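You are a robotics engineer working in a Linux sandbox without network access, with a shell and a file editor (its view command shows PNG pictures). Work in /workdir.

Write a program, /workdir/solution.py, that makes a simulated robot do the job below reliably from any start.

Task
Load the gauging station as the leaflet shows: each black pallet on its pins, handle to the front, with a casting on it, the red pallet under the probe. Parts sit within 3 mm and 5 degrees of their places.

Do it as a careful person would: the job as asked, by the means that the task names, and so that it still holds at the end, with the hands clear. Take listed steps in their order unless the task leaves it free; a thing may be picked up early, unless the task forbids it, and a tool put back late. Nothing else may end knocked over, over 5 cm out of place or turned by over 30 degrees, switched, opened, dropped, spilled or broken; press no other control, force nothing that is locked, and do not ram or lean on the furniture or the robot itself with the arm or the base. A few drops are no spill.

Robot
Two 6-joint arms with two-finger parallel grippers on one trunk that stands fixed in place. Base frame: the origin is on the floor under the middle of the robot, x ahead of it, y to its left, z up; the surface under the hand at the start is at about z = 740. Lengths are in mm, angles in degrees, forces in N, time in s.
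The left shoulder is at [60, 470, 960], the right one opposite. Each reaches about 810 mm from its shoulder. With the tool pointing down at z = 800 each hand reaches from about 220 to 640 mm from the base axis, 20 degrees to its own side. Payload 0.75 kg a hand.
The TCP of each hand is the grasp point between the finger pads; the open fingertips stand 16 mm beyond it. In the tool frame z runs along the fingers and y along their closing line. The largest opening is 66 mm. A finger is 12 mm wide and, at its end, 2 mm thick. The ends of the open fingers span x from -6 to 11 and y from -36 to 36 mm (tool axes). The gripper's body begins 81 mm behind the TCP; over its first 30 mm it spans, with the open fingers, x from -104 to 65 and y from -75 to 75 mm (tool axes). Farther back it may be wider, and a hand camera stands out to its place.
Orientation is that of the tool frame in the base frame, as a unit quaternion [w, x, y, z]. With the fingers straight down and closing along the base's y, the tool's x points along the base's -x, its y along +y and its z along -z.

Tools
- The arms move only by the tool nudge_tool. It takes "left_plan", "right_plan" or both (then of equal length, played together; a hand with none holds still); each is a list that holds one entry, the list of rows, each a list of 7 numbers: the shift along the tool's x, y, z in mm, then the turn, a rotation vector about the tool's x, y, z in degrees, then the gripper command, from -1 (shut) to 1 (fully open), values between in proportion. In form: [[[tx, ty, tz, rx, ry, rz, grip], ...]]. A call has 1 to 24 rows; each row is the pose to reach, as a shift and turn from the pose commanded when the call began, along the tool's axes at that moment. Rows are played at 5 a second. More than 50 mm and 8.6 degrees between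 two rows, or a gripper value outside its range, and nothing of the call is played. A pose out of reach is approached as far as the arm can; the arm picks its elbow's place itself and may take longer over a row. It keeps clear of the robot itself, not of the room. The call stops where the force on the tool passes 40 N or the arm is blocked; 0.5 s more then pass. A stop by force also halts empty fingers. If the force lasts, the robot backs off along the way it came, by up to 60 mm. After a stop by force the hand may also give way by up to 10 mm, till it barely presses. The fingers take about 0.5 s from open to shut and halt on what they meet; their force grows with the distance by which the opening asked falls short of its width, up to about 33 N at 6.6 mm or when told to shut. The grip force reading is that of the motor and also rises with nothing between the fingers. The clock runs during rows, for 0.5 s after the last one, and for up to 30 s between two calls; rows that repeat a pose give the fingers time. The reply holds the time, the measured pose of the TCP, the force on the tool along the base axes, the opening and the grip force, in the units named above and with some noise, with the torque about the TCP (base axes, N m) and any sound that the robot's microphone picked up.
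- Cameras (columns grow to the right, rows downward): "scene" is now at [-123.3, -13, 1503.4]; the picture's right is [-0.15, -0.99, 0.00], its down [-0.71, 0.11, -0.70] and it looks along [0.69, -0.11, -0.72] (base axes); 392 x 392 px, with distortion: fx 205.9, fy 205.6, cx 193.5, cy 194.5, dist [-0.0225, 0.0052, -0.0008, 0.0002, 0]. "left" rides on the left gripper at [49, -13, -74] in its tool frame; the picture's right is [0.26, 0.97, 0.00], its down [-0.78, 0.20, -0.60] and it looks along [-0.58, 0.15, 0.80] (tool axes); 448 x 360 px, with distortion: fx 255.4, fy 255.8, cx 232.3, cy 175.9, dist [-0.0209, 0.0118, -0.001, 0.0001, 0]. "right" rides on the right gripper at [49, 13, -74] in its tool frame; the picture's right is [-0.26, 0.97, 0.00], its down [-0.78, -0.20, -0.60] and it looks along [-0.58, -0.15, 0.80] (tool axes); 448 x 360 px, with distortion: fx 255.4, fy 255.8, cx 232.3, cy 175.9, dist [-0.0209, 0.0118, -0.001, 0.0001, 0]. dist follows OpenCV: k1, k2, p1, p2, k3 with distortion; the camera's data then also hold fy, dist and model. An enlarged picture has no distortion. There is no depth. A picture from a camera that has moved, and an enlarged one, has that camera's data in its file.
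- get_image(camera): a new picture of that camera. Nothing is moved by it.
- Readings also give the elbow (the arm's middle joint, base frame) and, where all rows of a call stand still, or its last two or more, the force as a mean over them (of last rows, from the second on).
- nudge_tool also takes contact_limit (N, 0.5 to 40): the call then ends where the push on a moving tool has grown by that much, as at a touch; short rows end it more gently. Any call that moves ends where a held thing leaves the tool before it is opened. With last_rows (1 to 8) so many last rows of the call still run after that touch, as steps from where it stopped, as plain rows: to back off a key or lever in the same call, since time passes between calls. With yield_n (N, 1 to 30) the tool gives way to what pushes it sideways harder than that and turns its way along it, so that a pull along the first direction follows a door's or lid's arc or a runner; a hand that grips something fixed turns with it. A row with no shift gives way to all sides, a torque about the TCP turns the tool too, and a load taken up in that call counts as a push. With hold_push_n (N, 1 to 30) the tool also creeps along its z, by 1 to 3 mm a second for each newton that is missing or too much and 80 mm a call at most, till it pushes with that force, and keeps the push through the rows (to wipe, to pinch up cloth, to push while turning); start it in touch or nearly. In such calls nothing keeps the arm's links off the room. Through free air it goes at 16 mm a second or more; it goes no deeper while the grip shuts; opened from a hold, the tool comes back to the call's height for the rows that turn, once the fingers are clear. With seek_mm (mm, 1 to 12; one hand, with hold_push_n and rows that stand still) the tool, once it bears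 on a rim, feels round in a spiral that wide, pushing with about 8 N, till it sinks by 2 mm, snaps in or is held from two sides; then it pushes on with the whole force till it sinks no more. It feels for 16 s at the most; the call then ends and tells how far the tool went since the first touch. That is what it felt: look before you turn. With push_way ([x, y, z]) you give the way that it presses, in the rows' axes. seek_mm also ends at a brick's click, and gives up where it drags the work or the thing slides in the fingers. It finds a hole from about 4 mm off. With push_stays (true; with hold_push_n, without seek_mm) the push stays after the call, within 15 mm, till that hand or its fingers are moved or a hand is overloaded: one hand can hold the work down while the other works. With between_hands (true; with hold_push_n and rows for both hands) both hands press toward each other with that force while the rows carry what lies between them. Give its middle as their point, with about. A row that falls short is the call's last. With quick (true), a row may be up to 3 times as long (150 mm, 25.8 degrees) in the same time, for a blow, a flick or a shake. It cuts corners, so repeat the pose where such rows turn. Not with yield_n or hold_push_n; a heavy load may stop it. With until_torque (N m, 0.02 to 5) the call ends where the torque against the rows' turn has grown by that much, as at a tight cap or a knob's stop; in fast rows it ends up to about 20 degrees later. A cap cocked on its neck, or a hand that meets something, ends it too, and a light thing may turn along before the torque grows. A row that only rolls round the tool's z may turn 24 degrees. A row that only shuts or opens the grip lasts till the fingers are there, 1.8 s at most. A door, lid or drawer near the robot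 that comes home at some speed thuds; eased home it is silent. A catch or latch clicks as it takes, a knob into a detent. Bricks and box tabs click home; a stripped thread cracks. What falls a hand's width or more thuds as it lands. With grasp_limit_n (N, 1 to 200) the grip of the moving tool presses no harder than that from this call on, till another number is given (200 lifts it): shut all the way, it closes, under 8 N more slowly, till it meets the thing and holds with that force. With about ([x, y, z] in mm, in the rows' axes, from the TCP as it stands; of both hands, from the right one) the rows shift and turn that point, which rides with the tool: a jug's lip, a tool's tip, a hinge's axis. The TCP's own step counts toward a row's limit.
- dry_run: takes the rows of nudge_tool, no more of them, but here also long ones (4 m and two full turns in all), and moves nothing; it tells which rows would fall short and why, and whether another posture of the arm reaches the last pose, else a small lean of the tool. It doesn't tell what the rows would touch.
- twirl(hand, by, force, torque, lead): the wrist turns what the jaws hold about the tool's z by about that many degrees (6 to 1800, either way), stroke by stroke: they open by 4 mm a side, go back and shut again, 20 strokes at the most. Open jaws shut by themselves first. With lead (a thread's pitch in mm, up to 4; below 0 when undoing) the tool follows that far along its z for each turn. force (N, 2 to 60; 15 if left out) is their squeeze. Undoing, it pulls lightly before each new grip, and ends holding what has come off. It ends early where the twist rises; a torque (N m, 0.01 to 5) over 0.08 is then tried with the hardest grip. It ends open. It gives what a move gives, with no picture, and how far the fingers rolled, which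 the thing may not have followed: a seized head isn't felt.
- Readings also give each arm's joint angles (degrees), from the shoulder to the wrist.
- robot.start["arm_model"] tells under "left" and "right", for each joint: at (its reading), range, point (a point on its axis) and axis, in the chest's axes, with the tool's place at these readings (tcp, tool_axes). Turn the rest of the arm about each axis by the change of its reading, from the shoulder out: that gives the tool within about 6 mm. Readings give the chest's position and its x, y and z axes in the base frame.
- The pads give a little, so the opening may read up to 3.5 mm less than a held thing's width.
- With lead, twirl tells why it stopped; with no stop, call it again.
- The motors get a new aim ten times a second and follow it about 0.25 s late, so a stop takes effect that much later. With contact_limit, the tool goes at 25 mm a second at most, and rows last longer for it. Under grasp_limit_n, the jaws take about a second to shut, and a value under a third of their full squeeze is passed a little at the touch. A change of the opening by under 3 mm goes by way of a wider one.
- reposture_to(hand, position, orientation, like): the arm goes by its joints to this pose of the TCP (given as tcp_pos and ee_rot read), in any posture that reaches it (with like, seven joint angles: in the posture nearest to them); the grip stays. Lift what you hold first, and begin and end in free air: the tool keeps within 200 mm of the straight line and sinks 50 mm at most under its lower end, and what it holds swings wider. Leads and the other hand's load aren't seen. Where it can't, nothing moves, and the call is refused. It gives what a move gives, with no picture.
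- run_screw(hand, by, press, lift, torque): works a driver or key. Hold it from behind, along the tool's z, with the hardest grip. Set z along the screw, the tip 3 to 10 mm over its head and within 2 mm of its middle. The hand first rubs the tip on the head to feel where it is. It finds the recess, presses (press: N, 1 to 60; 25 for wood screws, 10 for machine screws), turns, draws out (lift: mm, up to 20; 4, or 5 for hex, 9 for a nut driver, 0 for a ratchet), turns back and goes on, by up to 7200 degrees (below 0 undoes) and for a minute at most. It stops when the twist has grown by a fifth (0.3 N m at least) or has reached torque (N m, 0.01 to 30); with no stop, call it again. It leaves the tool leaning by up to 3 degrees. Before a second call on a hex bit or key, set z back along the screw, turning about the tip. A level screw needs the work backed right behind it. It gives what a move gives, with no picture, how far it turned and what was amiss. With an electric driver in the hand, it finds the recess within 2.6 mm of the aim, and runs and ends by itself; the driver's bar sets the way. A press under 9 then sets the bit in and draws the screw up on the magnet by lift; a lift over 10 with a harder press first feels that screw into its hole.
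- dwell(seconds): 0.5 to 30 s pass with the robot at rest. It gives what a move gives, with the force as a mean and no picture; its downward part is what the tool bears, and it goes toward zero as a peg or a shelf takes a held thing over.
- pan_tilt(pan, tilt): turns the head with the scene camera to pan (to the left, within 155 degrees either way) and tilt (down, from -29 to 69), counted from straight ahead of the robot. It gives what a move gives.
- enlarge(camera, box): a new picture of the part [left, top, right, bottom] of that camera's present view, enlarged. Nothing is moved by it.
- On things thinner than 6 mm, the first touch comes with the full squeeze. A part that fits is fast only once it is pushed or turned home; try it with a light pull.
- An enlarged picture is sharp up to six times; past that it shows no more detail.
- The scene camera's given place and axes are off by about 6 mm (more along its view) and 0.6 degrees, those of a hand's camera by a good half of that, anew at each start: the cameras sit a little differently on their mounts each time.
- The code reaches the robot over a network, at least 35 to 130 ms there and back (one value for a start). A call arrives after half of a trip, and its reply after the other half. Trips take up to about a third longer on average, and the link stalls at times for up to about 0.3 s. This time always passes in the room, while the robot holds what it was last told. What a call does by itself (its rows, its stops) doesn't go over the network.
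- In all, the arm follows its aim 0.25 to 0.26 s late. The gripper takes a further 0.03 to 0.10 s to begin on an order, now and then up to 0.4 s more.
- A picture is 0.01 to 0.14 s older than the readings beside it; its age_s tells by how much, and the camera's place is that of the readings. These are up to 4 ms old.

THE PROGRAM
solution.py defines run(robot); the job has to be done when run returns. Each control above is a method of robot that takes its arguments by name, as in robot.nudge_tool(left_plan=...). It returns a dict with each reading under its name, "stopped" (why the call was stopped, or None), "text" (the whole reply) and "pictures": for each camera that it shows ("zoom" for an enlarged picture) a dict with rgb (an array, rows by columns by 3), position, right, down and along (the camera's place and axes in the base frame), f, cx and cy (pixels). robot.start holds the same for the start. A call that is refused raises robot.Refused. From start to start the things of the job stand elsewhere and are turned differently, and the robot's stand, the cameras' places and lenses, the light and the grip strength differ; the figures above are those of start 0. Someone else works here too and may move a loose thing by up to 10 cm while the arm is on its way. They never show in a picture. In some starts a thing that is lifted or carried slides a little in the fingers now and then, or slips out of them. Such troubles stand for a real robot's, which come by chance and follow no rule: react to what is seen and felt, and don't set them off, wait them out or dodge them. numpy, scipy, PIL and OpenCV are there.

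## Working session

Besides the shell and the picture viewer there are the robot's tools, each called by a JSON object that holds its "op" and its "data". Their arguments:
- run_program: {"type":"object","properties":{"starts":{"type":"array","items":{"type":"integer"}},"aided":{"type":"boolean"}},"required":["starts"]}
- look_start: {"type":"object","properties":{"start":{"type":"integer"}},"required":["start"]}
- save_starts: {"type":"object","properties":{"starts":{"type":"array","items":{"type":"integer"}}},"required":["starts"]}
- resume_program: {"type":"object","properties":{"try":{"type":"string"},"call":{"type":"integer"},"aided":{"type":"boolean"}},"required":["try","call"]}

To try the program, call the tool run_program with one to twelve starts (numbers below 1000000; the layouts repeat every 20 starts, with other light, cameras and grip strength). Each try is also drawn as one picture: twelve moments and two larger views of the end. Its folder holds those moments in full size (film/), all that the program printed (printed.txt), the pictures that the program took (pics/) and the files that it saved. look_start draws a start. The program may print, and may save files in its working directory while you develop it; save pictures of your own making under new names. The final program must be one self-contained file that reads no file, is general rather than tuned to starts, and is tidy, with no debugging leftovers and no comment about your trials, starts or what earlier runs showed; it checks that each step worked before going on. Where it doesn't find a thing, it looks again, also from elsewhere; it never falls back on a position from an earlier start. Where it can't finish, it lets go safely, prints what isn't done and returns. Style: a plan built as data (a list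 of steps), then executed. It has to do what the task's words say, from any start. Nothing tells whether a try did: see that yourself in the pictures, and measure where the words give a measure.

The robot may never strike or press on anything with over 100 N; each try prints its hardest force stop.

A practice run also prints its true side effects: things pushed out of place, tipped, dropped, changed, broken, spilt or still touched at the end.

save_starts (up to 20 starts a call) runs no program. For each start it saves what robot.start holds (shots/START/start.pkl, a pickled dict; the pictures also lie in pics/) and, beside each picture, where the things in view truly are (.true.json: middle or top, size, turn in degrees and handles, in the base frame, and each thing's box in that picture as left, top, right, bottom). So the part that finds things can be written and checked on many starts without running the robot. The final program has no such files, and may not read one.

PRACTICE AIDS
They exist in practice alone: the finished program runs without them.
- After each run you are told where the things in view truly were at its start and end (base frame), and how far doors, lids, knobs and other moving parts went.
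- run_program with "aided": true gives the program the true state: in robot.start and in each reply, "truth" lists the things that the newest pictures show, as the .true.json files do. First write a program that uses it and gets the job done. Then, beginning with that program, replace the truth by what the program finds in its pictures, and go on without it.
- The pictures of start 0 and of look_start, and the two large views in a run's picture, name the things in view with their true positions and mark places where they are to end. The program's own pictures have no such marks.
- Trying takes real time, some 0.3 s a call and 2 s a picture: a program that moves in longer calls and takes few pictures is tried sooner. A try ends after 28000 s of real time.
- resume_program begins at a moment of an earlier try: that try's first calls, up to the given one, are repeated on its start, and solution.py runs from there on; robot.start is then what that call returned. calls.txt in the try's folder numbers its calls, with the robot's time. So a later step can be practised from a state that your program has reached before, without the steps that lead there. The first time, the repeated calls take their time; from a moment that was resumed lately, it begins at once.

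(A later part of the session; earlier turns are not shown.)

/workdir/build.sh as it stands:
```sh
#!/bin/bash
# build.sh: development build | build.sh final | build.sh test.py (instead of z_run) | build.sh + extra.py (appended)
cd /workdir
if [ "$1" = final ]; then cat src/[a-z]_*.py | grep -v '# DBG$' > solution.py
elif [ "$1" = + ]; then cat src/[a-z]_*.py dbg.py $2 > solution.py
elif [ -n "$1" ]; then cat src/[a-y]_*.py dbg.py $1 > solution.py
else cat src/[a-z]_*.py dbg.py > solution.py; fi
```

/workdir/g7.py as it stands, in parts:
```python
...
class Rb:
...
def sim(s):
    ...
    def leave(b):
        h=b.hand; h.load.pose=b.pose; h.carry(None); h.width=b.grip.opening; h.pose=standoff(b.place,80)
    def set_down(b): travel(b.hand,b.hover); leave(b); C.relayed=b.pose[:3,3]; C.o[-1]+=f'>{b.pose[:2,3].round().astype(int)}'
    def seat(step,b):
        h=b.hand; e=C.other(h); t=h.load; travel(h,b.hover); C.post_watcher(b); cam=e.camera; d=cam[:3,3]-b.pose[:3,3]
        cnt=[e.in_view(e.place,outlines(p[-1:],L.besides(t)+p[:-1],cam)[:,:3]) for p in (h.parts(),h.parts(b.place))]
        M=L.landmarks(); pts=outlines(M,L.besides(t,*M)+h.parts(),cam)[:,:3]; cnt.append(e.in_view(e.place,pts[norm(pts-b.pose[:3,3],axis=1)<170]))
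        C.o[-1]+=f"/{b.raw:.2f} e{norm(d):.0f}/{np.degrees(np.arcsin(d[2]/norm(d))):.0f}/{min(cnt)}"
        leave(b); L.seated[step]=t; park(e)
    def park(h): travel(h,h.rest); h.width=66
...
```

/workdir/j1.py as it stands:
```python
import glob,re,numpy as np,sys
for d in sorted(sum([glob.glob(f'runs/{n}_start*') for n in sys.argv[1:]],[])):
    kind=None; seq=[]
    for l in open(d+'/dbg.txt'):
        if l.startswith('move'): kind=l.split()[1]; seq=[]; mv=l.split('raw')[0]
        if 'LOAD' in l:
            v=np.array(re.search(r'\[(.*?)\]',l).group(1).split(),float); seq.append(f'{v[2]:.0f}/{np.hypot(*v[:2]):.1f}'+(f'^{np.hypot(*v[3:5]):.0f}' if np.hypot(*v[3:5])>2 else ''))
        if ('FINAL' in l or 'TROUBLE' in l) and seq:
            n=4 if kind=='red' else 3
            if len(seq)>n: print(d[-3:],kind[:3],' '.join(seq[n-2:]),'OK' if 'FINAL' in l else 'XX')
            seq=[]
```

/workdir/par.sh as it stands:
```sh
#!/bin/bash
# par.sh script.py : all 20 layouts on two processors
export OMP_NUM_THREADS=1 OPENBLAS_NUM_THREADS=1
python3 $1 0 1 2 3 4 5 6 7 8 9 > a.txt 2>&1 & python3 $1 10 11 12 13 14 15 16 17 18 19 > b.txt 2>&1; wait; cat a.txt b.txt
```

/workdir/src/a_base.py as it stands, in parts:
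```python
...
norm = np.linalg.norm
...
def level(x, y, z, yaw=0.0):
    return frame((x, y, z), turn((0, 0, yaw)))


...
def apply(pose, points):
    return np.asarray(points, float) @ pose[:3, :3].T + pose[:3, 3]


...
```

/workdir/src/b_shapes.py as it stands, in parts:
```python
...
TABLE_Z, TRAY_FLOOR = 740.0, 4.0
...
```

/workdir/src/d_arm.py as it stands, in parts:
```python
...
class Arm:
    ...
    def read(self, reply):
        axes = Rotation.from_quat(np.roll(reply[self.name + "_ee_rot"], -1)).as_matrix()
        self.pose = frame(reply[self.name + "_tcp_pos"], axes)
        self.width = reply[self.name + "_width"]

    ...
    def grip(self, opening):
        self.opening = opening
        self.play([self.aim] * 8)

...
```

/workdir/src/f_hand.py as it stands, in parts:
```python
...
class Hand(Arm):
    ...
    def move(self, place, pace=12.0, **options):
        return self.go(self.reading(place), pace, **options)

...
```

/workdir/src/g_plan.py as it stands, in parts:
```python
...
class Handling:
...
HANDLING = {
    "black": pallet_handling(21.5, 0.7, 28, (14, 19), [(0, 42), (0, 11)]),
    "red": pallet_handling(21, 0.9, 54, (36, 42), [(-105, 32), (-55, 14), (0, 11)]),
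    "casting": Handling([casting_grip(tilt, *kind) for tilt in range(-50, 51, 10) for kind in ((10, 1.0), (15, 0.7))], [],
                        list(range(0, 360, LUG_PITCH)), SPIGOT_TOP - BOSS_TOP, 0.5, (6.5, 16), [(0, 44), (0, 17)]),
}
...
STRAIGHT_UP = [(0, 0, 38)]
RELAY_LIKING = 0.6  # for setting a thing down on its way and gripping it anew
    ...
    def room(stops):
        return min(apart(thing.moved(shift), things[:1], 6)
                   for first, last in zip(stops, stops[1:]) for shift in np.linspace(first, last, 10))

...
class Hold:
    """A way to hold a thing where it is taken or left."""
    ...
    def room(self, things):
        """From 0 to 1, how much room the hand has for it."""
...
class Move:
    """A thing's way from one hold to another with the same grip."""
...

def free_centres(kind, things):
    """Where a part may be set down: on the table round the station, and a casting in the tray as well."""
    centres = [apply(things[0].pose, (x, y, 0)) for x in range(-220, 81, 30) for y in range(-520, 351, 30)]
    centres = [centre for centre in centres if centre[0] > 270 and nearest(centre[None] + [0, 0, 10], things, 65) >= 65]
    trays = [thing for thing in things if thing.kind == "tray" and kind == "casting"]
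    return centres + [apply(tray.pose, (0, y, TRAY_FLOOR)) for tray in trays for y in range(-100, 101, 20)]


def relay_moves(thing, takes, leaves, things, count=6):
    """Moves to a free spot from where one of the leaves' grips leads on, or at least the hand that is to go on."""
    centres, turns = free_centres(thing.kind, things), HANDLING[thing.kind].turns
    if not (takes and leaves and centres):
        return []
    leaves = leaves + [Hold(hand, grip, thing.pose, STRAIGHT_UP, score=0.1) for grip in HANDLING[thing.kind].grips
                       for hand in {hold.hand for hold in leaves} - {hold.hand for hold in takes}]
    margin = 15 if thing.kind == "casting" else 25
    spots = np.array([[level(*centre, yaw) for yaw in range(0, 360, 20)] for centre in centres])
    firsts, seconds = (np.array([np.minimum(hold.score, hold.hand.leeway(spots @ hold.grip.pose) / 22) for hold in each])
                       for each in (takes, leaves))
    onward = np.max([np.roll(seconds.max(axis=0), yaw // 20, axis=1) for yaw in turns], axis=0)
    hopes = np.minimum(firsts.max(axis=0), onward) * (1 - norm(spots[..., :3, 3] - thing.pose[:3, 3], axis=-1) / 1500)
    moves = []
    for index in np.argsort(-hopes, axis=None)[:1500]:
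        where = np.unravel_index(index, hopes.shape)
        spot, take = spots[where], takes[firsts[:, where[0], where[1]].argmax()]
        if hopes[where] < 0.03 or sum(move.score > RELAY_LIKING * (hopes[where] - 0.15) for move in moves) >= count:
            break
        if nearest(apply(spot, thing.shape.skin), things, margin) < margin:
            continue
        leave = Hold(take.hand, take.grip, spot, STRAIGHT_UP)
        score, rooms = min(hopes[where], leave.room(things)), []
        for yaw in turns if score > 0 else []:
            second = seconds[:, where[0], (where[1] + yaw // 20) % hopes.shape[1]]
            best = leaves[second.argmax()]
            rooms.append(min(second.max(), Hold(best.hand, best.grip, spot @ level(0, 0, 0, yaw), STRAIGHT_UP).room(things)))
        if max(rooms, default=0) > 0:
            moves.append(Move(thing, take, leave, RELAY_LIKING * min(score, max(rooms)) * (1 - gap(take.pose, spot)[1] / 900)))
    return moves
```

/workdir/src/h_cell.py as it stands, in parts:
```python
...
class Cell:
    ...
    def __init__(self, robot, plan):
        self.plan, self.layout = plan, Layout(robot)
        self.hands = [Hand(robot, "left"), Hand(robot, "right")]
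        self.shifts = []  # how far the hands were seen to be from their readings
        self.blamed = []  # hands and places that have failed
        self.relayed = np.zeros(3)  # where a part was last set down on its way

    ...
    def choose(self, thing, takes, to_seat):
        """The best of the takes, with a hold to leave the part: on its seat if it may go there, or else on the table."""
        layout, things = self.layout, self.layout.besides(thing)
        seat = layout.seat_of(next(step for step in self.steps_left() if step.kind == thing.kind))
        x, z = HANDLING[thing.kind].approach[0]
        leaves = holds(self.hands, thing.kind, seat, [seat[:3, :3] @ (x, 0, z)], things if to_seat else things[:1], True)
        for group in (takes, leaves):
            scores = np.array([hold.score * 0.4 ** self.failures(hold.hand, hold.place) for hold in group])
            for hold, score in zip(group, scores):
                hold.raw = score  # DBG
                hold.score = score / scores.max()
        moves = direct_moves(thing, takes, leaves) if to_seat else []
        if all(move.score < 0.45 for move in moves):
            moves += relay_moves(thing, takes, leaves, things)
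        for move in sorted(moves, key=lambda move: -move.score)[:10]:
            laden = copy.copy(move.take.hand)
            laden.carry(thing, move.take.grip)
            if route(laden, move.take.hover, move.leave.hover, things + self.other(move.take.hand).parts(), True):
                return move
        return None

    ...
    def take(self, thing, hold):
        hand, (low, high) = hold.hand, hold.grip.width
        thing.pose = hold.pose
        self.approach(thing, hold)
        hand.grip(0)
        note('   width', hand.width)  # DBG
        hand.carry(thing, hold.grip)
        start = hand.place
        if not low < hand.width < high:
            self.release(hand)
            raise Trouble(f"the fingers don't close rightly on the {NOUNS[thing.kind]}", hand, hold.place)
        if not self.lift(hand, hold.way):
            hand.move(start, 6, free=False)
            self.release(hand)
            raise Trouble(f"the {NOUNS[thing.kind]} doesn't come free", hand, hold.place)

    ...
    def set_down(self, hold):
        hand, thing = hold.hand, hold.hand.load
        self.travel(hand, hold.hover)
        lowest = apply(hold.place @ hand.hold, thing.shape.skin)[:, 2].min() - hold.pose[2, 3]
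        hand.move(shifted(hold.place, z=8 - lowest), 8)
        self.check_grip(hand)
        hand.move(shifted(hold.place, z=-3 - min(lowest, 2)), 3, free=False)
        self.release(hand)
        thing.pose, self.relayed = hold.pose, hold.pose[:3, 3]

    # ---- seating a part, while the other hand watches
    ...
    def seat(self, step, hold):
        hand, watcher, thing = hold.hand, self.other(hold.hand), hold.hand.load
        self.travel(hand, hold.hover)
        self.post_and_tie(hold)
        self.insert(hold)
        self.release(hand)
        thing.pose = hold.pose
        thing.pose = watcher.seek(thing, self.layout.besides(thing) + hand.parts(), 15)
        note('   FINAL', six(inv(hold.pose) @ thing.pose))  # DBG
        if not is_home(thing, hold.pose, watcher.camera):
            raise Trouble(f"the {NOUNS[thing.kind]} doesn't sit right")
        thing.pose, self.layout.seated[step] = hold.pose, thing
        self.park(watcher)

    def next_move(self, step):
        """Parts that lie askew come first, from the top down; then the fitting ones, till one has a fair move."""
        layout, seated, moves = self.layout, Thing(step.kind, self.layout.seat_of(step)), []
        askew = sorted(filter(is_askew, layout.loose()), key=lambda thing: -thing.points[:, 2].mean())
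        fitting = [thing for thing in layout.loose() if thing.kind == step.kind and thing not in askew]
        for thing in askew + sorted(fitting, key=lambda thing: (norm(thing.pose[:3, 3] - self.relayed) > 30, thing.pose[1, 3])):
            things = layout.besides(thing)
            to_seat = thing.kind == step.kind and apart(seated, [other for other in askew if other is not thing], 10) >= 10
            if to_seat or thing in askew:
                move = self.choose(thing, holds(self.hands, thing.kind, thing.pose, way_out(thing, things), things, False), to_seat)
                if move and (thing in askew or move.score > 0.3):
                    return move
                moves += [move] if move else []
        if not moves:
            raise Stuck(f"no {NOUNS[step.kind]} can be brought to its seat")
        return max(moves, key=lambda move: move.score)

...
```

```bash
cd /workdir && python3 - <<'E'
import re
p='src/g_plan.py'; s=open(p).read()
s=s.replace('''def free_centres(kind, things):
    """Where a part may be set down: on the table round the station, and a casting in the tray as well."""
''','''def free_centres(kind, things, tried):
    """Where a part may be set down next: on the table round the station, and a casting in the tray as well."""
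''')
s=s.replace('''    return centres + [apply(tray.pose, (0, y, TRAY_FLOOR)) for tray in trays for y in range(-100, 101, 20)]
''','''    centres += [apply(tray.pose, (0, y, TRAY_FLOOR)) for tray in trays for y in range(-100, 101, 20)]
    return [centre for centre in centres if all(norm(centre - other) > 25 for other in tried)]
''')
s=s.replace('''def relay_moves(thing, takes, leaves, things, count=6):''','''def relay_moves(thing, takes, leaves, things, tried, count=6):''')
s=s.replace('''    centres, turns = free_centres(thing.kind, things), HANDLING[thing.kind].turns
''','''    centres, turns = free_centres(thing.kind, things, tried), HANDLING[thing.kind].turns
    liking = RELAY_LIKING ** (1 + len(tried))
''')
s=s.replace("sum(move.score > RELAY_LIKING * (hopes[where] - 0.15)","sum(move.score > liking * (hopes[where] - 0.15)")
s=s.replace('''            rooms.append(min(second.max(), Hold(best.hand, best.grip, spot @ level(0, 0, 0, yaw), STRAIGHT_UP).room(things)))
''','''            again = Hold(best.hand, best.grip, spot @ level(0, 0, 0, yaw), STRAIGHT_UP)
            rooms.append(min(second.max(), best.grip.liking * again.room(things)))
''')
s=s.replace("Move(thing, take, leave, RELAY_LIKING * min(","Move(thing, take, leave, liking * min(")
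open(p,'w').write(s)
p='src/h_cell.py'; s=open(p).read()
s=s.replace("self.relayed = np.zeros(3)  # where a part was last set down on its way","self.relayed = []  # where parts have been set down since the last one was seated")
s=s.replace("moves += relay_moves(thing, takes, leaves, things)","moves += relay_moves(thing, takes, leaves, things, self.relayed)")
s=s.replace('''        thing.pose, self.relayed = hold.pose, hold.pose[:3, 3]
''','''        thing.pose = hold.pose
        self.relayed.append(hold.pose[:3, 3])
''')
s=s.replace('''        thing.pose, self.layout.seated[step] = hold.pose, thing
''','''        thing.pose, self.layout.seated[step], self.relayed = hold.pose, thing, []
''')
s=s.replace('''        for thing in askew + sorted(fitting, key=lambda thing: (norm(thing.pose[:3, 3] - self.relayed) > 30, thing.pose[1, 3])):
''','''        fitting.sort(key=lambda thing: (all(norm(thing.pose[:3, 3] - spot) > 30 for spot in self.relayed), thing.pose[1, 3]))
        for thing in askew + fitting:
''')
open(p,'w').write(s)
p='g7.py'; s=open(p).read()
s=s.replace("C.relayed=b.pose[:3,3];","C.relayed.append(b.pose[:3,3]);").replace("leave(b); L.seated[step]=t; park(e)","leave(b); L.seated[step]=t; C.relayed=[]; park(e)")
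open(p,'w').write(s)
E
timeout 575 ./par.sh g7.py | sed -E 's/ \[x[^]]*\]//g; s/ e[0-9]+\/[0-9]+\/[0-9]+//g'
```

```text
0 29s b r-69/0:1.00/1.00 | b l-69/0:1.00>[339 105] | b r-69/20:0.58/0.87 | b l-69/20:0.92>[489 256] | b l-69/-30:0.88/0.81 | c r4/-10:0.95/0.77 | c r7/-30:0.85/0.52 | c l7/-30:0.32/0.41 | r r0/0:0.90>[ 401 -465] | r r-73/17L:0.70/0.15
1 44s b r-69/20:0.92>[ 271 -498] | b r-69/10:0.96/0.96 | b l-69/-40:0.84/0.84 | b l-69/0:1.00/0.94 | c r3/0:0.76/0.89 | c r4/-10:0.85/0.70 | c r3/0:0.98>[ 271 -227] | c r-1/20:0.73/0.46 | r r-73/17L:0.70/0.15
2 30s b r-69/0:1.00/1.00 | b l-69/0:1.00>[352  64] | b r-69/20:0.90/0.92 | b l-73/17L:0.70/0.61 | c r3/0:1.00/0.89 | c r-1/20:0.90/0.68 | c l-1/20:0.53/0.46 | r r0/0:0.80>[ 413 -476] | r r-73/17L:0.70/0.15
3 37s b r-69/10:0.79/0.60 | b l-69/-20:0.92/0.92 | b l-69/0:1.00/1.00 | c r-1/20:0.47/0.46 | c l3/0:1.00/0.89 | c l3/0:1.00/0.89 | r r-72/20L:0.48/0.09
4 55s b r-69/0:0.74/1.00 | b l-69/-30:0.88/0.86 | b l-69/0:1.00/1.00 | c r3/0:0.74/0.89 | c r4/-10:0.95/0.77 | c r1/10:0.93>[ 331 -430] | c r-2/30:0.59/0.52 | r r-73/17L:0.46/0.15
5 38s b r-69/0:0.89/0.64 | b l-69/0:1.00/1.00 | b l-69/-10:0.96/0.96 | c r6/-20:0.26/0.66 | c l1/10:0.89/0.77 | c l3/0:1.00/0.89 | r r-73/-10L:0.63/0.09
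6 29s b r-69/10:0.96>[ 374 -282] | b r-69/30:0.88/0.58 | b l-69/-20:0.92/0.92 | b l-69/0:1.00/1.00 | c r-4/40:0.56/0.38 | c l7/-30:0.64/0.61 | c l1/10:0.78/0.77 | r r-73/17L:0.70/0.15
7 32s b r-69/0:0.53/1.00 | b l-69/-20:0.92/0.92 | b l-69/0:1.00/1.00 | c r3/0:1.00/0.89 | c r1/10:0.83/0.66 | c l1/10:0.80/0.77 | r r-69/0:1.00>[ 541 -548] | r r-73/17L:0.70/0.15
8 30s b r-73/17L:0.61/0.50 | b l-69/-30:0.88/0.83 | b l-69/-20:0.92/0.92 | c r8/-40:0.67/0.50 | c l-2/30:0.70/0.27 | c r6/-20:0.90>[365 -16] | c l-1/20:0.77/0.68 | r r-73/17L:0.70/0.15
9 35s b r-69/0:0.76/1.00 | b l-69/-10:0.96/0.96 | b l-69/0:1.00/1.00 | c r3/0:1.00/0.36 | c r-1/20:0.67/0.43 | c l3/0:1.00/0.89 | r r-73/-10L:0.61/0.09
10 37s b r-69/0:1.00>[ 385 -390] | b r-73/20L:0.64/0.45 | b l-69/-30:0.88/0.60 | b l-69/20:0.92>[565 390] | b l-69/-10:0.96/0.95 | c r-2/30:0.68>[ 415 -120] | c r-4/40:0.56/0.18 | c l7/-30:0.84/0.28 | c l-1/20:0.77/0.64 | r r0/0:0.90>[ 385 -360] | r r-73/17L:0.70/0.15
11 30s b r-69/10:0.96/0.46 | b l-69/-10:0.96/0.96 | b l-69/0:1.00/1.00 | c l1/10:0.50/0.66 | c l3/0:1.00/0.89 | c l3/0:1.00/0.89 | r r-73/17L:0.61/0.15
12 38s b r-69/10:0.96/0.46 | b l-69/-10:0.96/0.96 | b l-69/0:1.00/1.00 | c r4/-10:0.85/0.77 | c r1/10:0.93>[ 306 -363] | c r-2/30:0.54/0.52 | c l1/10:0.24/0.66 | r r-73/17L:0.70/0.15
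13 43s b r-69/0:0.64/1.00 | b l-69/-10:0.96/0.96 | b l-69/0:1.00/1.00 | c r1/10:0.95/0.77 | c l1/10:0.56/0.66 | c l3/0:1.00/0.89 | r r-69/-10:0.96>[ 360 -425] | r r-73/17L:0.70/0.15
14 28s b r-69/0:1.00/0.82 | b l-69/10:0.96>[551 242] | b l-69/-50:0.80/0.53 | b l-69/-20:0.92/0.92 | c r6/-20:0.67/0.68 | c r7/-30:0.85/0.28 | c l-1/20:0.58/0.46 | r r-73/17L:0.56/0.15
15 30s b l-69/0:1.00>[559 386] | b l-69/-30:0.88/0.66 | b l-69/-10:0.96/0.96 | b r-69/0:1.00>[ 349 -124] | b l-69/-40:0.56/0.84 | c l-2/30:0.85/0.27 | c l6/-20:0.90/0.68 | c l4/-10:0.95/0.77 | r r0/0:0.86>[ 438 -394] | r r-73/17L:0.70/0.15
16 57s b r-69/0:0.80/1.00 | b l-69/-20:0.92/0.92 | b l-69/0:1.00/1.00 | c r3/0:1.00/0.89 | c r3/0:1.00>[ 421 -406] | c r6/-20:0.90/0.58 | c l1/10:0.70/0.77 | r r-73/17L:0.63/0.15
17 36s b r-69/0:1.00>[ 391 -413] | b r-73/20L:0.64/0.36 | b l-69/-30:0.88/0.58 | b l-73/10L:0.63/0.67 | c r-4/40:0.80/0.09 | c l-1/20:0.89>[391 187] | c l8/-40:0.80/0.33 | c r-2/30:0.85>[393  -4] | c l-1/20:0.80/0.62 | r r-73/-20L:0.64/0.08
18 34s b r-69/0:0.66/1.00 | b l-72/-10L:0.55/0.56 | b l-69/-10:0.96/0.96 | c r1/10:0.95/0.77 | c r-2/30:0.85/0.46 | c l-1/20:0.73/0.68 | r r-69/-10:0.96>[ 380 -447] | r r-73/17L:0.70/0.15
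19 27s b r-73/17L:0.70/0.58 | b l-69/-30:0.88/0.83 | b l-69/0:0.55/1.00 | c r-4/40:0.80/0.57 | c l8/-40:0.36/0.44 | c l-1/20:0.90/0.68 | r r-73/17L:0.57/0.15
```

```bash
cd /workdir && ./build.sh && python3 -c "import ast;ast.parse(open('solution.py').read())"
```

```text
(no output)
```

{"op": "run_program", "data": {"starts": [517,512,510,502,501,504,516,500,506,513,515,519]}}

```text
start 517: the program ran to its end; ended at 864 s after 387 calls; force stops 0; side effects: none; picture: runs/053_start517/film.png
truly, at the start (base frame, mm): small pallet middle [395.0, 351.0, 757.0], turned -174.0 degrees; small casting middle [395.0, 18.0, 754.0], turned -74.0 degrees; small pallet middle [600.0, 382.0, 757.0], turned 179.0 degrees; small casting middle [408.0, -75.0, 754.0], turned 152.0 degrees; small pallet middle [414.0, -337.0, 757.0], turned 13.0 degrees; small casting middle [393.0, -172.0, 754.0], turned -40.0 degrees; small master pallet middle [579.0, -338.0, 759.0], turned -74.0 degrees; casting tray middle [390.0, -77.0, 747.0], turned -91.0 degrees
truly, at the end (base frame, mm): small pallet middle [586.0, 85.0, 819.0], turned -90.0 degrees; small casting middle [610.0, 85.0, 834.0], turned -30.0 degrees; small pallet middle [586.0, 185.0, 819.0], turned -90.0 degrees; small casting middle [609.0, 185.0, 834.0], turned -150.0 degrees; small pallet middle [586.0, -15.0, 819.0], turned -90.0 degrees; small casting middle [610.0, -15.0, 834.0], turned 30.0 degrees; small master pallet middle [610.0, -184.0, 779.0], turned 0.0 degrees
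The station is loaded.

start 512: the program ran to its end; ended at 693 s after 306 calls; force stops 0; side effects: none; picture: runs/053_start512/film.png
truly, at the start (base frame, mm): small pallet middle [278.0, 259.0, 757.0], turned -173.0 degrees; small casting middle [308.0, -25.0, 754.0], turned -71.0 degrees; small pallet middle [440.0, 308.0, 757.0], turned -17.0 degrees; small casting middle [281.0, -132.0, 754.0], turned -64.0 degrees; small pallet middle [247.0, -407.0, 757.0], turned 0.0 degrees; small casting middle [271.0, -226.0, 754.0], turned -47.0 degrees; small master pallet middle [452.0, -388.0, 759.0], turned 50.0 degrees; casting tray middle [281.0, -132.0, 747.0], turned -98.0 degrees
truly, at the end (base frame, mm): small pallet middle [436.0, 35.0, 819.0], turned -90.0 degrees; small casting middle [460.0, 135.0, 834.0], turned -30.0 degrees; small pallet middle [436.0, 135.0, 819.0], turned -90.0 degrees; small casting middle [460.0, 35.0, 834.0], turned 30.0 degrees; small pallet middle [436.0, -65.0, 819.0], turned -90.0 degrees; small casting middle [461.0, -65.0, 834.0], turned 90.0 degrees; small master pallet middle [460.0, -234.0, 779.0], turned 0.0 degrees
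The station is loaded.

start 510: the program ran to its end; ended at 856 s after 388 calls; force stops 0; side effects: none; picture: runs/053_start510/film.png
truly, at the start (base frame, mm): small pallet middle [417.0, 384.0, 757.0], turned 178.0 degrees; small casting middle [457.0, 227.0, 754.0], turned -87.0 degrees; small pallet middle [609.0, 417.0, 757.0], turned 160.0 degrees; small casting middle [430.0, 135.0, 754.0], turned -70.0 degrees; small pallet middle [425.0, -260.0, 757.0], turned -4.0 degrees; small casting middle [411.0, 42.0, 754.0], turned -53.0 degrees; small master pallet middle [591.0, -332.0, 759.0], turned 85.0 degrees; casting tray middle [430.0, 135.0, 747.0], turned -104.0 degrees
truly, at the end (base frame, mm): small pallet middle [586.0, 85.0, 819.0], turned -90.0 degrees; small casting middle [609.0, 185.0, 834.0], turned -90.0 degrees; small pallet middle [586.0, 185.0, 819.0], turned -90.0 degrees; small casting middle [610.0, 85.0, 834.0], turned -90.0 degrees; small pallet middle [586.0, -15.0, 819.0], turned -90.0 degrees; small casting middle [610.0, -14.0, 834.0], turned -91.0 degrees; small master pallet middle [610.0, -184.0, 779.0], turned 0.0 degrees
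The station is loaded.

start 502: the program ran to its end; ended at 801 s after 374 calls; force stops 0; side effects: none; picture: runs/053_start502/film.png
truly, at the start (base frame, mm): small pallet middle [321.0, 175.0, 757.0], turned 176.0 degrees; small casting middle [325.0, -50.0, 754.0], turned -148.0 degrees; small pallet middle [510.0, 210.0, 757.0], turned 176.0 degrees; small casting middle [329.0, -160.0, 754.0], turned -52.0 degrees; small pallet middle [360.0, -468.0, 757.0], turned 29.0 degrees; small casting middle [340.0, -254.0, 754.0], turned -35.0 degrees; small master pallet middle [607.0, -471.0, 759.0], turned 80.0 degrees; casting tray middle [329.0, -160.0, 747.0], turned -86.0 degrees
truly, at the end (base frame, mm): small pallet middle [486.0, -65.0, 819.0], turned -90.0 degrees; small casting middle [511.0, 35.0, 834.0], turned -150.0 degrees; small pallet middle [486.0, 35.0, 819.0], turned -90.0 degrees; small casting middle [510.0, -65.0, 834.0], turned -30.0 degrees; small pallet middle [486.0, -165.0, 819.0], turned -90.0 degrees; small casting middle [510.0, -165.0, 834.0], turned -31.0 degrees; small master pallet middle [510.0, -334.0, 779.0], turned 0.0 degrees
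The right arm was stopped: stopped in row 14 (right hand): the held thing left the tool; the commanded pose is now the measured one
For the black pallet in the right nest: the black pallet has slipped out of the fingers.
The right arm was stopped: stopped in row 15 (right hand): the held thing left the tool; the commanded pose is now the measured one
For the red pallet under the probe: the red pallet has slipped out of the fingers.
The station is loaded.

start 501: the program ran to its end; ended at 678 s after 308 calls; force stops 0; side effects: none; picture: runs/053_start501/film.png
truly, at the start (base frame, mm): small pallet middle [253.0, 131.0, 757.0], turned -163.0 degrees; small casting middle [268.0, -90.0, 754.0], turned -71.0 degrees; small pallet middle [423.0, 218.0, 757.0], turned 152.0 degrees; small casting middle [268.0, -185.0, 754.0], turned -54.0 degrees; small pallet middle [246.0, -444.0, 757.0], turned 1.0 degrees; small casting middle [276.0, -280.0, 754.0], turned -37.0 degrees; small master pallet middle [442.0, -527.0, 759.0], turned 63.0 degrees; casting tray middle [268.0, -185.0, 747.0], turned -88.0 degrees; leaflet middle [681.0, 62.0, 873.0], turned -81.0 degrees
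truly, at the end (base frame, mm): small pallet middle [436.0, -65.0, 819.0], turned -90.0 degrees; small casting middle [460.0, 35.0, 834.0], turned -30.0 degrees; small pallet middle [436.0, 35.0, 819.0], turned -90.0 degrees; small casting middle [460.0, -65.0, 834.0], turned -90.0 degrees; small pallet middle [436.0, -165.0, 819.0], turned -90.0 degrees; small casting middle [460.0, -165.0, 834.0], turned -31.0 degrees; small master pallet middle [460.0, -334.0, 779.0], turned 0.0 degrees
The station is loaded.

start 504: the program ran to its end; ended at 714 s after 306 calls; force stops 0; side effects: none; picture: runs/053_start504/film.png
truly, at the start (base frame, mm): small pallet middle [273.0, 176.0, 757.0], turned 177.0 degrees; small casting middle [255.0, -106.0, 754.0], turned -66.0 degrees; small pallet middle [402.0, 198.0, 757.0], turned 175.0 degrees; small casting middle [263.0, -201.0, 754.0], turned -49.0 degrees; small pallet middle [321.0, -493.0, 757.0], turned -6.0 degrees; small casting middle [279.0, -295.0, 754.0], turned -32.0 degrees; small master pallet middle [521.0, -512.0, 759.0], turned -127.0 degrees; casting tray middle [263.0, -201.0, 747.0], turned -83.0 degrees
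truly, at the end (base frame, mm): small pallet middle [436.0, -65.0, 819.0], turned -90.0 degrees; small casting middle [460.0, 35.0, 834.0], turned -150.0 degrees; small pallet middle [436.0, 35.0, 819.0], turned -90.0 degrees; small casting middle [461.0, -65.0, 834.0], turned 148.0 degrees; small pallet middle [436.0, -165.0, 819.0], turned -90.0 degrees; small casting middle [460.0, -165.0, 834.0], turned -30.0 degrees; small master pallet middle [460.0, -334.0, 779.0], turned 0.0 degrees
The station is loaded.

start 516: the program ran to its end; ended at 742 s after 338 calls; force stops 0; side effects: none; picture: runs/053_start516/film.png
truly, at the start (base frame, mm): small pallet middle [246.0, 151.0, 757.0], turned -176.0 degrees; small casting middle [291.0, -27.0, 754.0], turned -79.0 degrees; small pallet middle [468.0, 291.0, 757.0], turned 17.0 degrees; small casting middle [277.0, -121.0, 754.0], turned -62.0 degrees; small pallet middle [346.0, -456.0, 757.0], turned -14.0 degrees; small casting middle [271.0, -216.0, 754.0], turned -45.0 degrees; small master pallet middle [542.0, -477.0, 759.0], turned 166.0 degrees; casting tray middle [277.0, -121.0, 747.0], turned -96.0 degrees; leaflet middle [704.0, 56.0, 873.0], turned -82.0 degrees
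truly, at the end (base frame, mm): small pallet middle [436.0, -15.0, 819.0], turned -90.0 degrees; small casting middle [461.0, 85.0, 834.0], turned -90.0 degrees; small pallet middle [436.0, 85.0, 819.0], turned -90.0 degrees; small casting middle [461.0, -15.0, 834.0], turned -30.0 degrees; small pallet middle [436.0, -115.0, 819.0], turned -90.0 degrees; small casting middle [460.0, -115.0, 834.0], turned -30.0 degrees; small master pallet middle [460.0, -284.0, 779.0], turned 0.0 degrees
For the black pallet in the right nest: the right hand doesn't see the black pallet.
The station is loaded.

start 500: the program ran to its end; ended at 859 s after 398 calls; force stops 0; side effects: none; picture: runs/053_start500/film.png
truly, at the start (base frame, mm): small pallet middle [343.0, 215.0, 757.0], turned 179.0 degrees; small casting middle [399.0, -23.0, 754.0], turned -115.0 degrees; small pallet middle [577.0, 264.0, 757.0], turned 145.0 degrees; small casting middle [379.0, -119.0, 754.0], turned -56.0 degrees; small pallet middle [376.0, -473.0, 757.0], turned 34.0 degrees; small casting middle [383.0, -214.0, 754.0], turned -39.0 degrees; small master pallet middle [560.0, -468.0, 759.0], turned 88.0 degrees; casting tray middle [380.0, -119.0, 747.0], turned -90.0 degrees
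truly, at the end (base frame, mm): small pallet middle [536.0, -65.0, 819.0], turned -90.0 degrees; small casting middle [560.0, 35.0, 834.0], turned -150.0 degrees; small pallet middle [536.0, 35.0, 819.0], turned -90.0 degrees; small casting middle [560.0, -65.0, 834.0], turned -31.0 degrees; small pallet middle [536.0, -165.0, 819.0], turned -90.0 degrees; small casting middle [560.0, -165.0, 834.0], turned -30.0 degrees; small master pallet middle [560.0, -334.0, 779.0], turned 0.0 degrees
The station is loaded.

start 506: the program ran to its end; ended at 708 s after 326 calls; force stops 0; side effects: none; picture: runs/053_start506/film.png
truly, at the start (base frame, mm): small pallet middle [353.0, 290.0, 757.0], turned -167.0 degrees; small casting middle [404.0, 54.0, 754.0], turned -77.0 degrees; small pallet middle [518.0, 412.0, 757.0], turned 163.0 degrees; small casting middle [394.0, -41.0, 754.0], turned -60.0 degrees; small pallet middle [363.0, -331.0, 757.0], turned 19.0 degrees; small casting middle [391.0, -136.0, 754.0], turned -43.0 degrees; small master pallet middle [528.0, -348.0, 759.0], turned -11.0 degrees; casting tray middle [394.0, -41.0, 747.0], turned -94.0 degrees
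truly, at the end (base frame, mm): small pallet middle [536.0, 85.0, 819.0], turned -90.0 degrees; small casting middle [559.0, 185.0, 834.0], turned -90.0 degrees; small pallet middle [536.0, 185.0, 819.0], turned -90.0 degrees; small casting middle [560.0, 85.0, 834.0], turned -30.0 degrees; small pallet middle [536.0, -15.0, 819.0], turned -90.0 degrees; small casting middle [560.0, -14.0, 834.0], turned 30.0 degrees; small master pallet middle [560.0, -184.0, 779.0], turned 0.0 degrees
The station is loaded.

start 513: the program ran to its end; ended at 841 s after 384 calls; force stops 0; side effects: none; picture: runs/053_start513/film.png
truly, at the start (base frame, mm): small pallet middle [264.0, 312.0, 757.0], turned -161.0 degrees; small casting middle [272.0, 76.0, 754.0], turned -69.0 degrees; small pallet middle [409.0, 340.0, 757.0], turned 13.0 degrees; small casting middle [275.0, -19.0, 754.0], turned -52.0 degrees; small pallet middle [279.0, -334.0, 757.0], turned 10.0 degrees; small casting middle [287.0, -113.0, 754.0], turned -35.0 degrees; small master pallet middle [448.0, -413.0, 759.0], turned -106.0 degrees; casting tray middle [275.0, -19.0, 747.0], turned -86.0 degrees
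truly, at the end (base frame, mm): small pallet middle [436.0, 35.0, 819.0], turned -90.0 degrees; small casting middle [460.0, 135.0, 834.0], turned -90.0 degrees; small pallet middle [436.0, 135.0, 819.0], turned -90.0 degrees; small casting middle [460.0, 35.0, 834.0], turned -91.0 degrees; small pallet middle [436.0, -65.0, 819.0], turned -90.0 degrees; small casting middle [459.0, -65.0, 834.0], turned -30.0 degrees; small master pallet middle [460.0, -234.0, 779.0], turned 0.0 degrees
For the black pallet in the left nest: the black pallet isn't where it was seen.
The right arm was stopped: stopped in row 19 (right hand): the held thing left the tool; the commanded pose is now the measured one
For the red pallet under the probe: the red pallet has slipped out of the fingers.
The right arm was stopped: stopped in row 16 (right hand): the held thing left the tool; the commanded pose is now the measured one
For the red pallet under the probe: the red pallet has slipped out of the fingers.
The station is loaded.

start 515: the program ran to its end; ended at 859 s after 394 calls; force stops 0; side effects: none; picture: runs/053_start515/film.png
truly, at the start (base frame, mm): small pallet middle [368.0, 434.0, 757.0], turned -176.0 degrees; small casting middle [365.0, 220.0, 754.0], turned -75.0 degrees; small pallet middle [510.0, 415.0, 757.0], turned 154.0 degrees; small casting middle [358.0, 125.0, 754.0], turned -58.0 degrees; small pallet middle [373.0, -244.0, 757.0], turned -10.0 degrees; small casting middle [358.0, 30.0, 754.0], turned -41.0 degrees; small master pallet middle [570.0, -311.0, 759.0], turned 149.0 degrees; casting tray middle [358.0, 125.0, 747.0], turned -92.0 degrees
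truly, at the end (base frame, mm): small pallet middle [536.0, 235.0, 819.0], turned -90.0 degrees; small casting middle [561.0, 235.0, 834.0], turned -90.0 degrees; small pallet middle [536.0, 135.0, 819.0], turned -90.0 degrees; small casting middle [560.0, 135.0, 834.0], turned -90.0 degrees; small pallet middle [536.0, 35.0, 819.0], turned -90.0 degrees; small casting middle [560.0, 35.0, 834.0], turned -30.0 degrees; small master pallet middle [560.0, -134.0, 779.0], turned 1.0 degrees
For the black pallet in the right nest: the left hand doesn't see the black pallet.
For the black pallet in the right nest: the fingers don't close rightly on the black pallet.
The station is loaded.

start 519: the program ran to its end; ended at 662 s after 309 calls; force stops 0; side effects: none; picture: runs/053_start519/film.png
truly, at the start (base frame, mm): small pallet middle [368.0, 232.0, 757.0], turned -169.0 degrees; small casting middle [359.0, -11.0, 754.0], turned -76.0 degrees; small pallet middle [582.0, 332.0, 757.0], turned 152.0 degrees; small casting middle [349.0, -106.0, 754.0], turned -59.0 degrees; small pallet middle [411.0, -383.0, 757.0], turned 16.0 degrees; small casting middle [347.0, -201.0, 754.0], turned -42.0 degrees; small master pallet middle [593.0, -390.0, 759.0], turned -71.0 degrees; casting tray middle [349.0, -106.0, 747.0], turned -93.0 degrees
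truly, at the end (base frame, mm): small pallet middle [536.0, 35.0, 819.0], turned -90.0 degrees; small casting middle [561.0, 135.0, 834.0], turned -30.0 degrees; small pallet middle [536.0, 135.0, 819.0], turned -90.0 degrees; small casting middle [561.0, 36.0, 834.0], turned -90.0 degrees; small pallet middle [536.0, -65.0, 819.0], turned -90.0 degrees; small casting middle [560.0, -65.0, 834.0], turned -30.0 degrees; small master pallet middle [560.0, -234.0, 779.0], turned 0.0 degrees
The station is loaded.
```

```bash
cd /workdir && cp -r src src_bak12 && python3 j1.py 053; grep -n -B12 -A14 "TROUBLE" runs/053_start515/dbg.txt | cut -c1-220 | head -120
```

```text
500 bla 7/1.5 6/1.0 6/1.0 12/0.3 2/0.5 OK
500 bla 12/0.9 6/2.1 1/0.9 OK
500 bla 9/1.7 12/1.9 12/0.6 4/1.2 -0/0.3 OK
500 cas 18/1.7 19/0.9 3/1.4^7 OK
500 cas 15/2.6 18/0.6 0/0.2^3 OK
500 red 11/1.7 15/2.5 13/0.3 -0/0.4 OK
501 bla 8/2.1 11/0.7 2/0.5 OK
501 cas 17/1.8 19/1.5 2/1.2^3 OK
502 bla 16/2.1 11/1.3 0/1.4 OK
502 red 15/1.9^3 13/0.7 3/2.4 -1/2.1 OK
504 bla 11/1.8 11/1.1 5/0.6 1/0.8 OK
504 bla 11/1.8 12/0.9 1/0.3 OK
506 bla 11/1.3 6/1.6 1/0.5 OK
506 red 10/3.0 9/0.3 1/0.7 OK
510 bla 10/2.6 11/0.3 1/1.0 OK
510 bla 9/1.1 7/2.3 7/2.1 10/1.7 6/0.7 2/0.5 OK
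510 cas 10/2.1 18/0.3 6/1.2^6 OK
510 cas 14/2.0 17/2.2 18/1.3 8/1.0^5 OK
512 cas 15/1.7 18/1.1 3/0.6 OK
513 bla 11/1.7 11/1.3 6/1.7 1/0.5 OK
515 bla 7/0.4 6/2.3 6/1.6 9/1.6 1/0.3 OK
515 bla 9/1.8 11/0.7 6/1.4 1/0.7 OK
515 cas 17/2.1^4 15/1.9 17/1.0 2/0.7 OK
516 bla 12/2.4 16/3.2 11/0.4 1/0.8 OK
516 bla 7/2.4 20/3.9 15/0.1 5/1.6 5/1.5 10/0.9 5/1.5 1/0.7 OK
516 red 12/2.4 11/0.9 -0/0.1 OK
517 bla 20/2.7 8/2.4 19/3.8 20/3.1 8/1.0 0/0.7 OK
517 bla 7/2.6 13/1.4 6/2.4 1/0.6 OK
517 cas 11/2.8 27/2.7 21/1.2 7/0.8^4 OK
519 bla 9/0.8 5/1.4 6/2.0 7/2.0 1/0.7 OK
519 bla 10/0.6 6/0.9 1/0.7 OK
519 cas 17/1.9 17/0.3 1/0.4 OK
32-check black 0.9 158 [2.7 0.5]
33-check black 0.91 175 [0.2 0.2]
34-check casting 1.0 132 [0.7 0.3]
35-check casting 0.96 127 [0.9 0.2]
36-check casting 0.94 124 [0.7 0.2]
37-4 survey 
38-things s l t r b b b c c c
39-===== black pallet in the right nest 81 call 42
40-move black left 0.94 raw 0.66 0.78 grip z [-0.   -0.5  -0.87] at -69.0 seat from [ 343.07 -111.82  740.      0.      0.      0.  ]
41-5 left sights black 0.86/125
42-   corr left q [ -64.9   40.1   77.6  -20.2   37.4 -141.5] shift [4.58 1.45 5.66] twist [-0.08  3.92  3.16]
43-6 left sights black 0.22/25
44:TROUBLE the left hand doesn't see the black pallet
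45-check leaflet 0.96 99 [3.1 0.8]
46-check tray 1.0 66 [0.3 0.9]
47-check red 0.96 177 [0.4 0.1]
48-check black 0.97 190 [0.1 0.1]
49-check black 0.92 176 [0.2 0.2]
50-check casting 1.0 132 [0.7 0.3]
51-check casting 0.98 129 [0.9 0.2]
52-check casting 0.94 124 [0.7 0.3]
53-search kept 1
54-check black 0.24 40 [4.5 2.4]
55-   find black [(0.93, 155), (0.92, 154), (0.73, 127), (0.72, 125), (0.33, 60)]
56-   found black [383.64 -82.05 740.     0.     0.    -0.25] 0.93 155 raw z 742.0 tilt 0.0
57-7 survey 
58-things s l t r b b c c c b
59-===== black pallet in the right nest 130 call 57
60-move black left 0.79 raw 0.73 0.78 grip z [-0.   -0.5  -0.87] at -69.0 seat from [383.64 -82.05 740.     0.     0.    -0.25]
61-8 left sights black 0.98/152
62-   corr left q [ -59.1   37.6   80.1  -24.    38.6 -133.3] shift [2.51 2.8  5.41] twist [-0.33  4.03  3.27]
63-9 left sights black 0.92/101
64-   corr left q [ -60.6   44.7   79.   -24.7   31.6 -127.6] shift [1.87 1.66 5.36] twist [-0.06  3.86  3.54]
65-   at grip [ 0.72  0.11  0.2   0.   -0.23  0.11]
66-   width 63.1
67:TROUBLE the fingers don't close rightly on the black pallet
68-check leaflet 0.96 99 [3.1 0.9]
69-check tray 1.0 66 [0.3 0.9]
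70-check red 0.96 178 [0.4 0.1]
71-check black 0.97 190 [0.1 0.1]
72-check black 0.93 178 [0.2 0.2]
73-check casting 1.0 132 [0.7 0.3]
74-check casting 0.97 128 [0.9 0.2]
75-check casting 0.94 124 [0.7 0.3]
76-check black 0.93 156 [1.7 0.3]
77-10 survey 
78-things s l t r b b c c c b
79-===== black pallet in the right nest 162 call 78
80-move black left 0.77 raw 0.71 0.76 grip z [ 0.   -0.5  -0.87] at -69.0 seat from [384.11 -81.92 740.39   0.07  -0.23  -0.48]
81-11 left sights black 0.91/147
```

View /workdir/runs/053_start517/film.png

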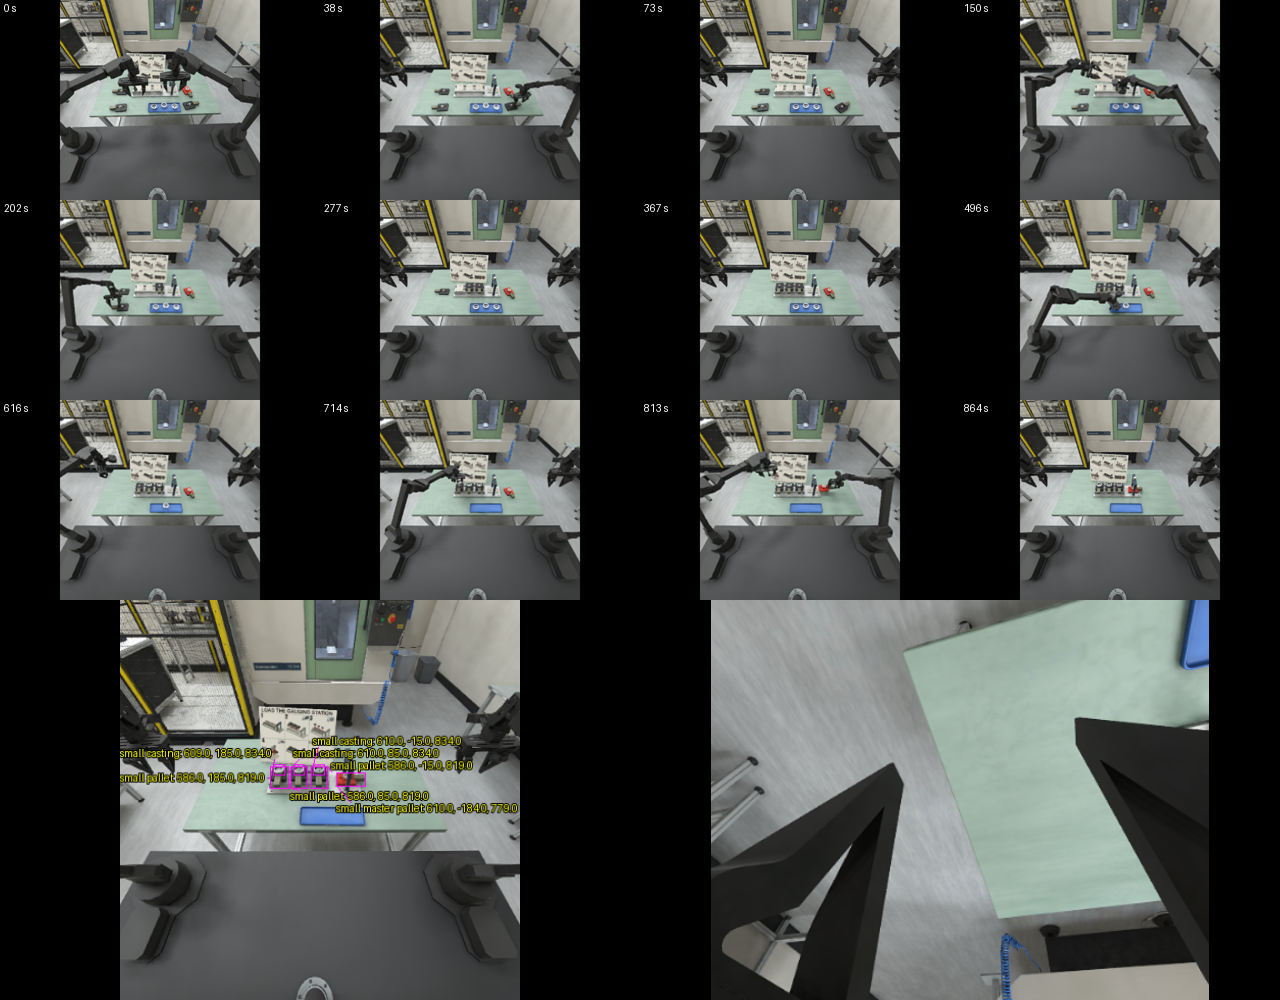

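```bash
cd /workdir && cat inject.py && ./build.sh + inject.py
```

```text
# development only: let loads fall on the way, to practise the recovery
_travel=Cell.travel; _rng=np.random.default_rng(); _drops=[0]
def travel(self, hand, goal, path=None):
    if hand.load and _drops[0]<DROPS and hand.load.kind in KINDS and _rng.random()<CHANCE:
        things=self.obstacles(hand); path=route(hand,hand.place,goal,things,True) or route(hand,hand.place,goal,things)
        if path:
            _drops[0]+=1; k=max(1,int(len(path)*_rng.uniform(.35,1.05)))
            hand.follow([hand.reading(p) for p in path[:k]]); note('INJECT',hand.load.kind,k,len(path),'call',hand.robot.calls)
            hand.grip(66); hand.grip(0); self.check_grip(hand)
    return _travel(self,hand,goal,path)
Cell.travel=travel
DROPS,KINDS,CHANCE=4,PARTS,0.45
```

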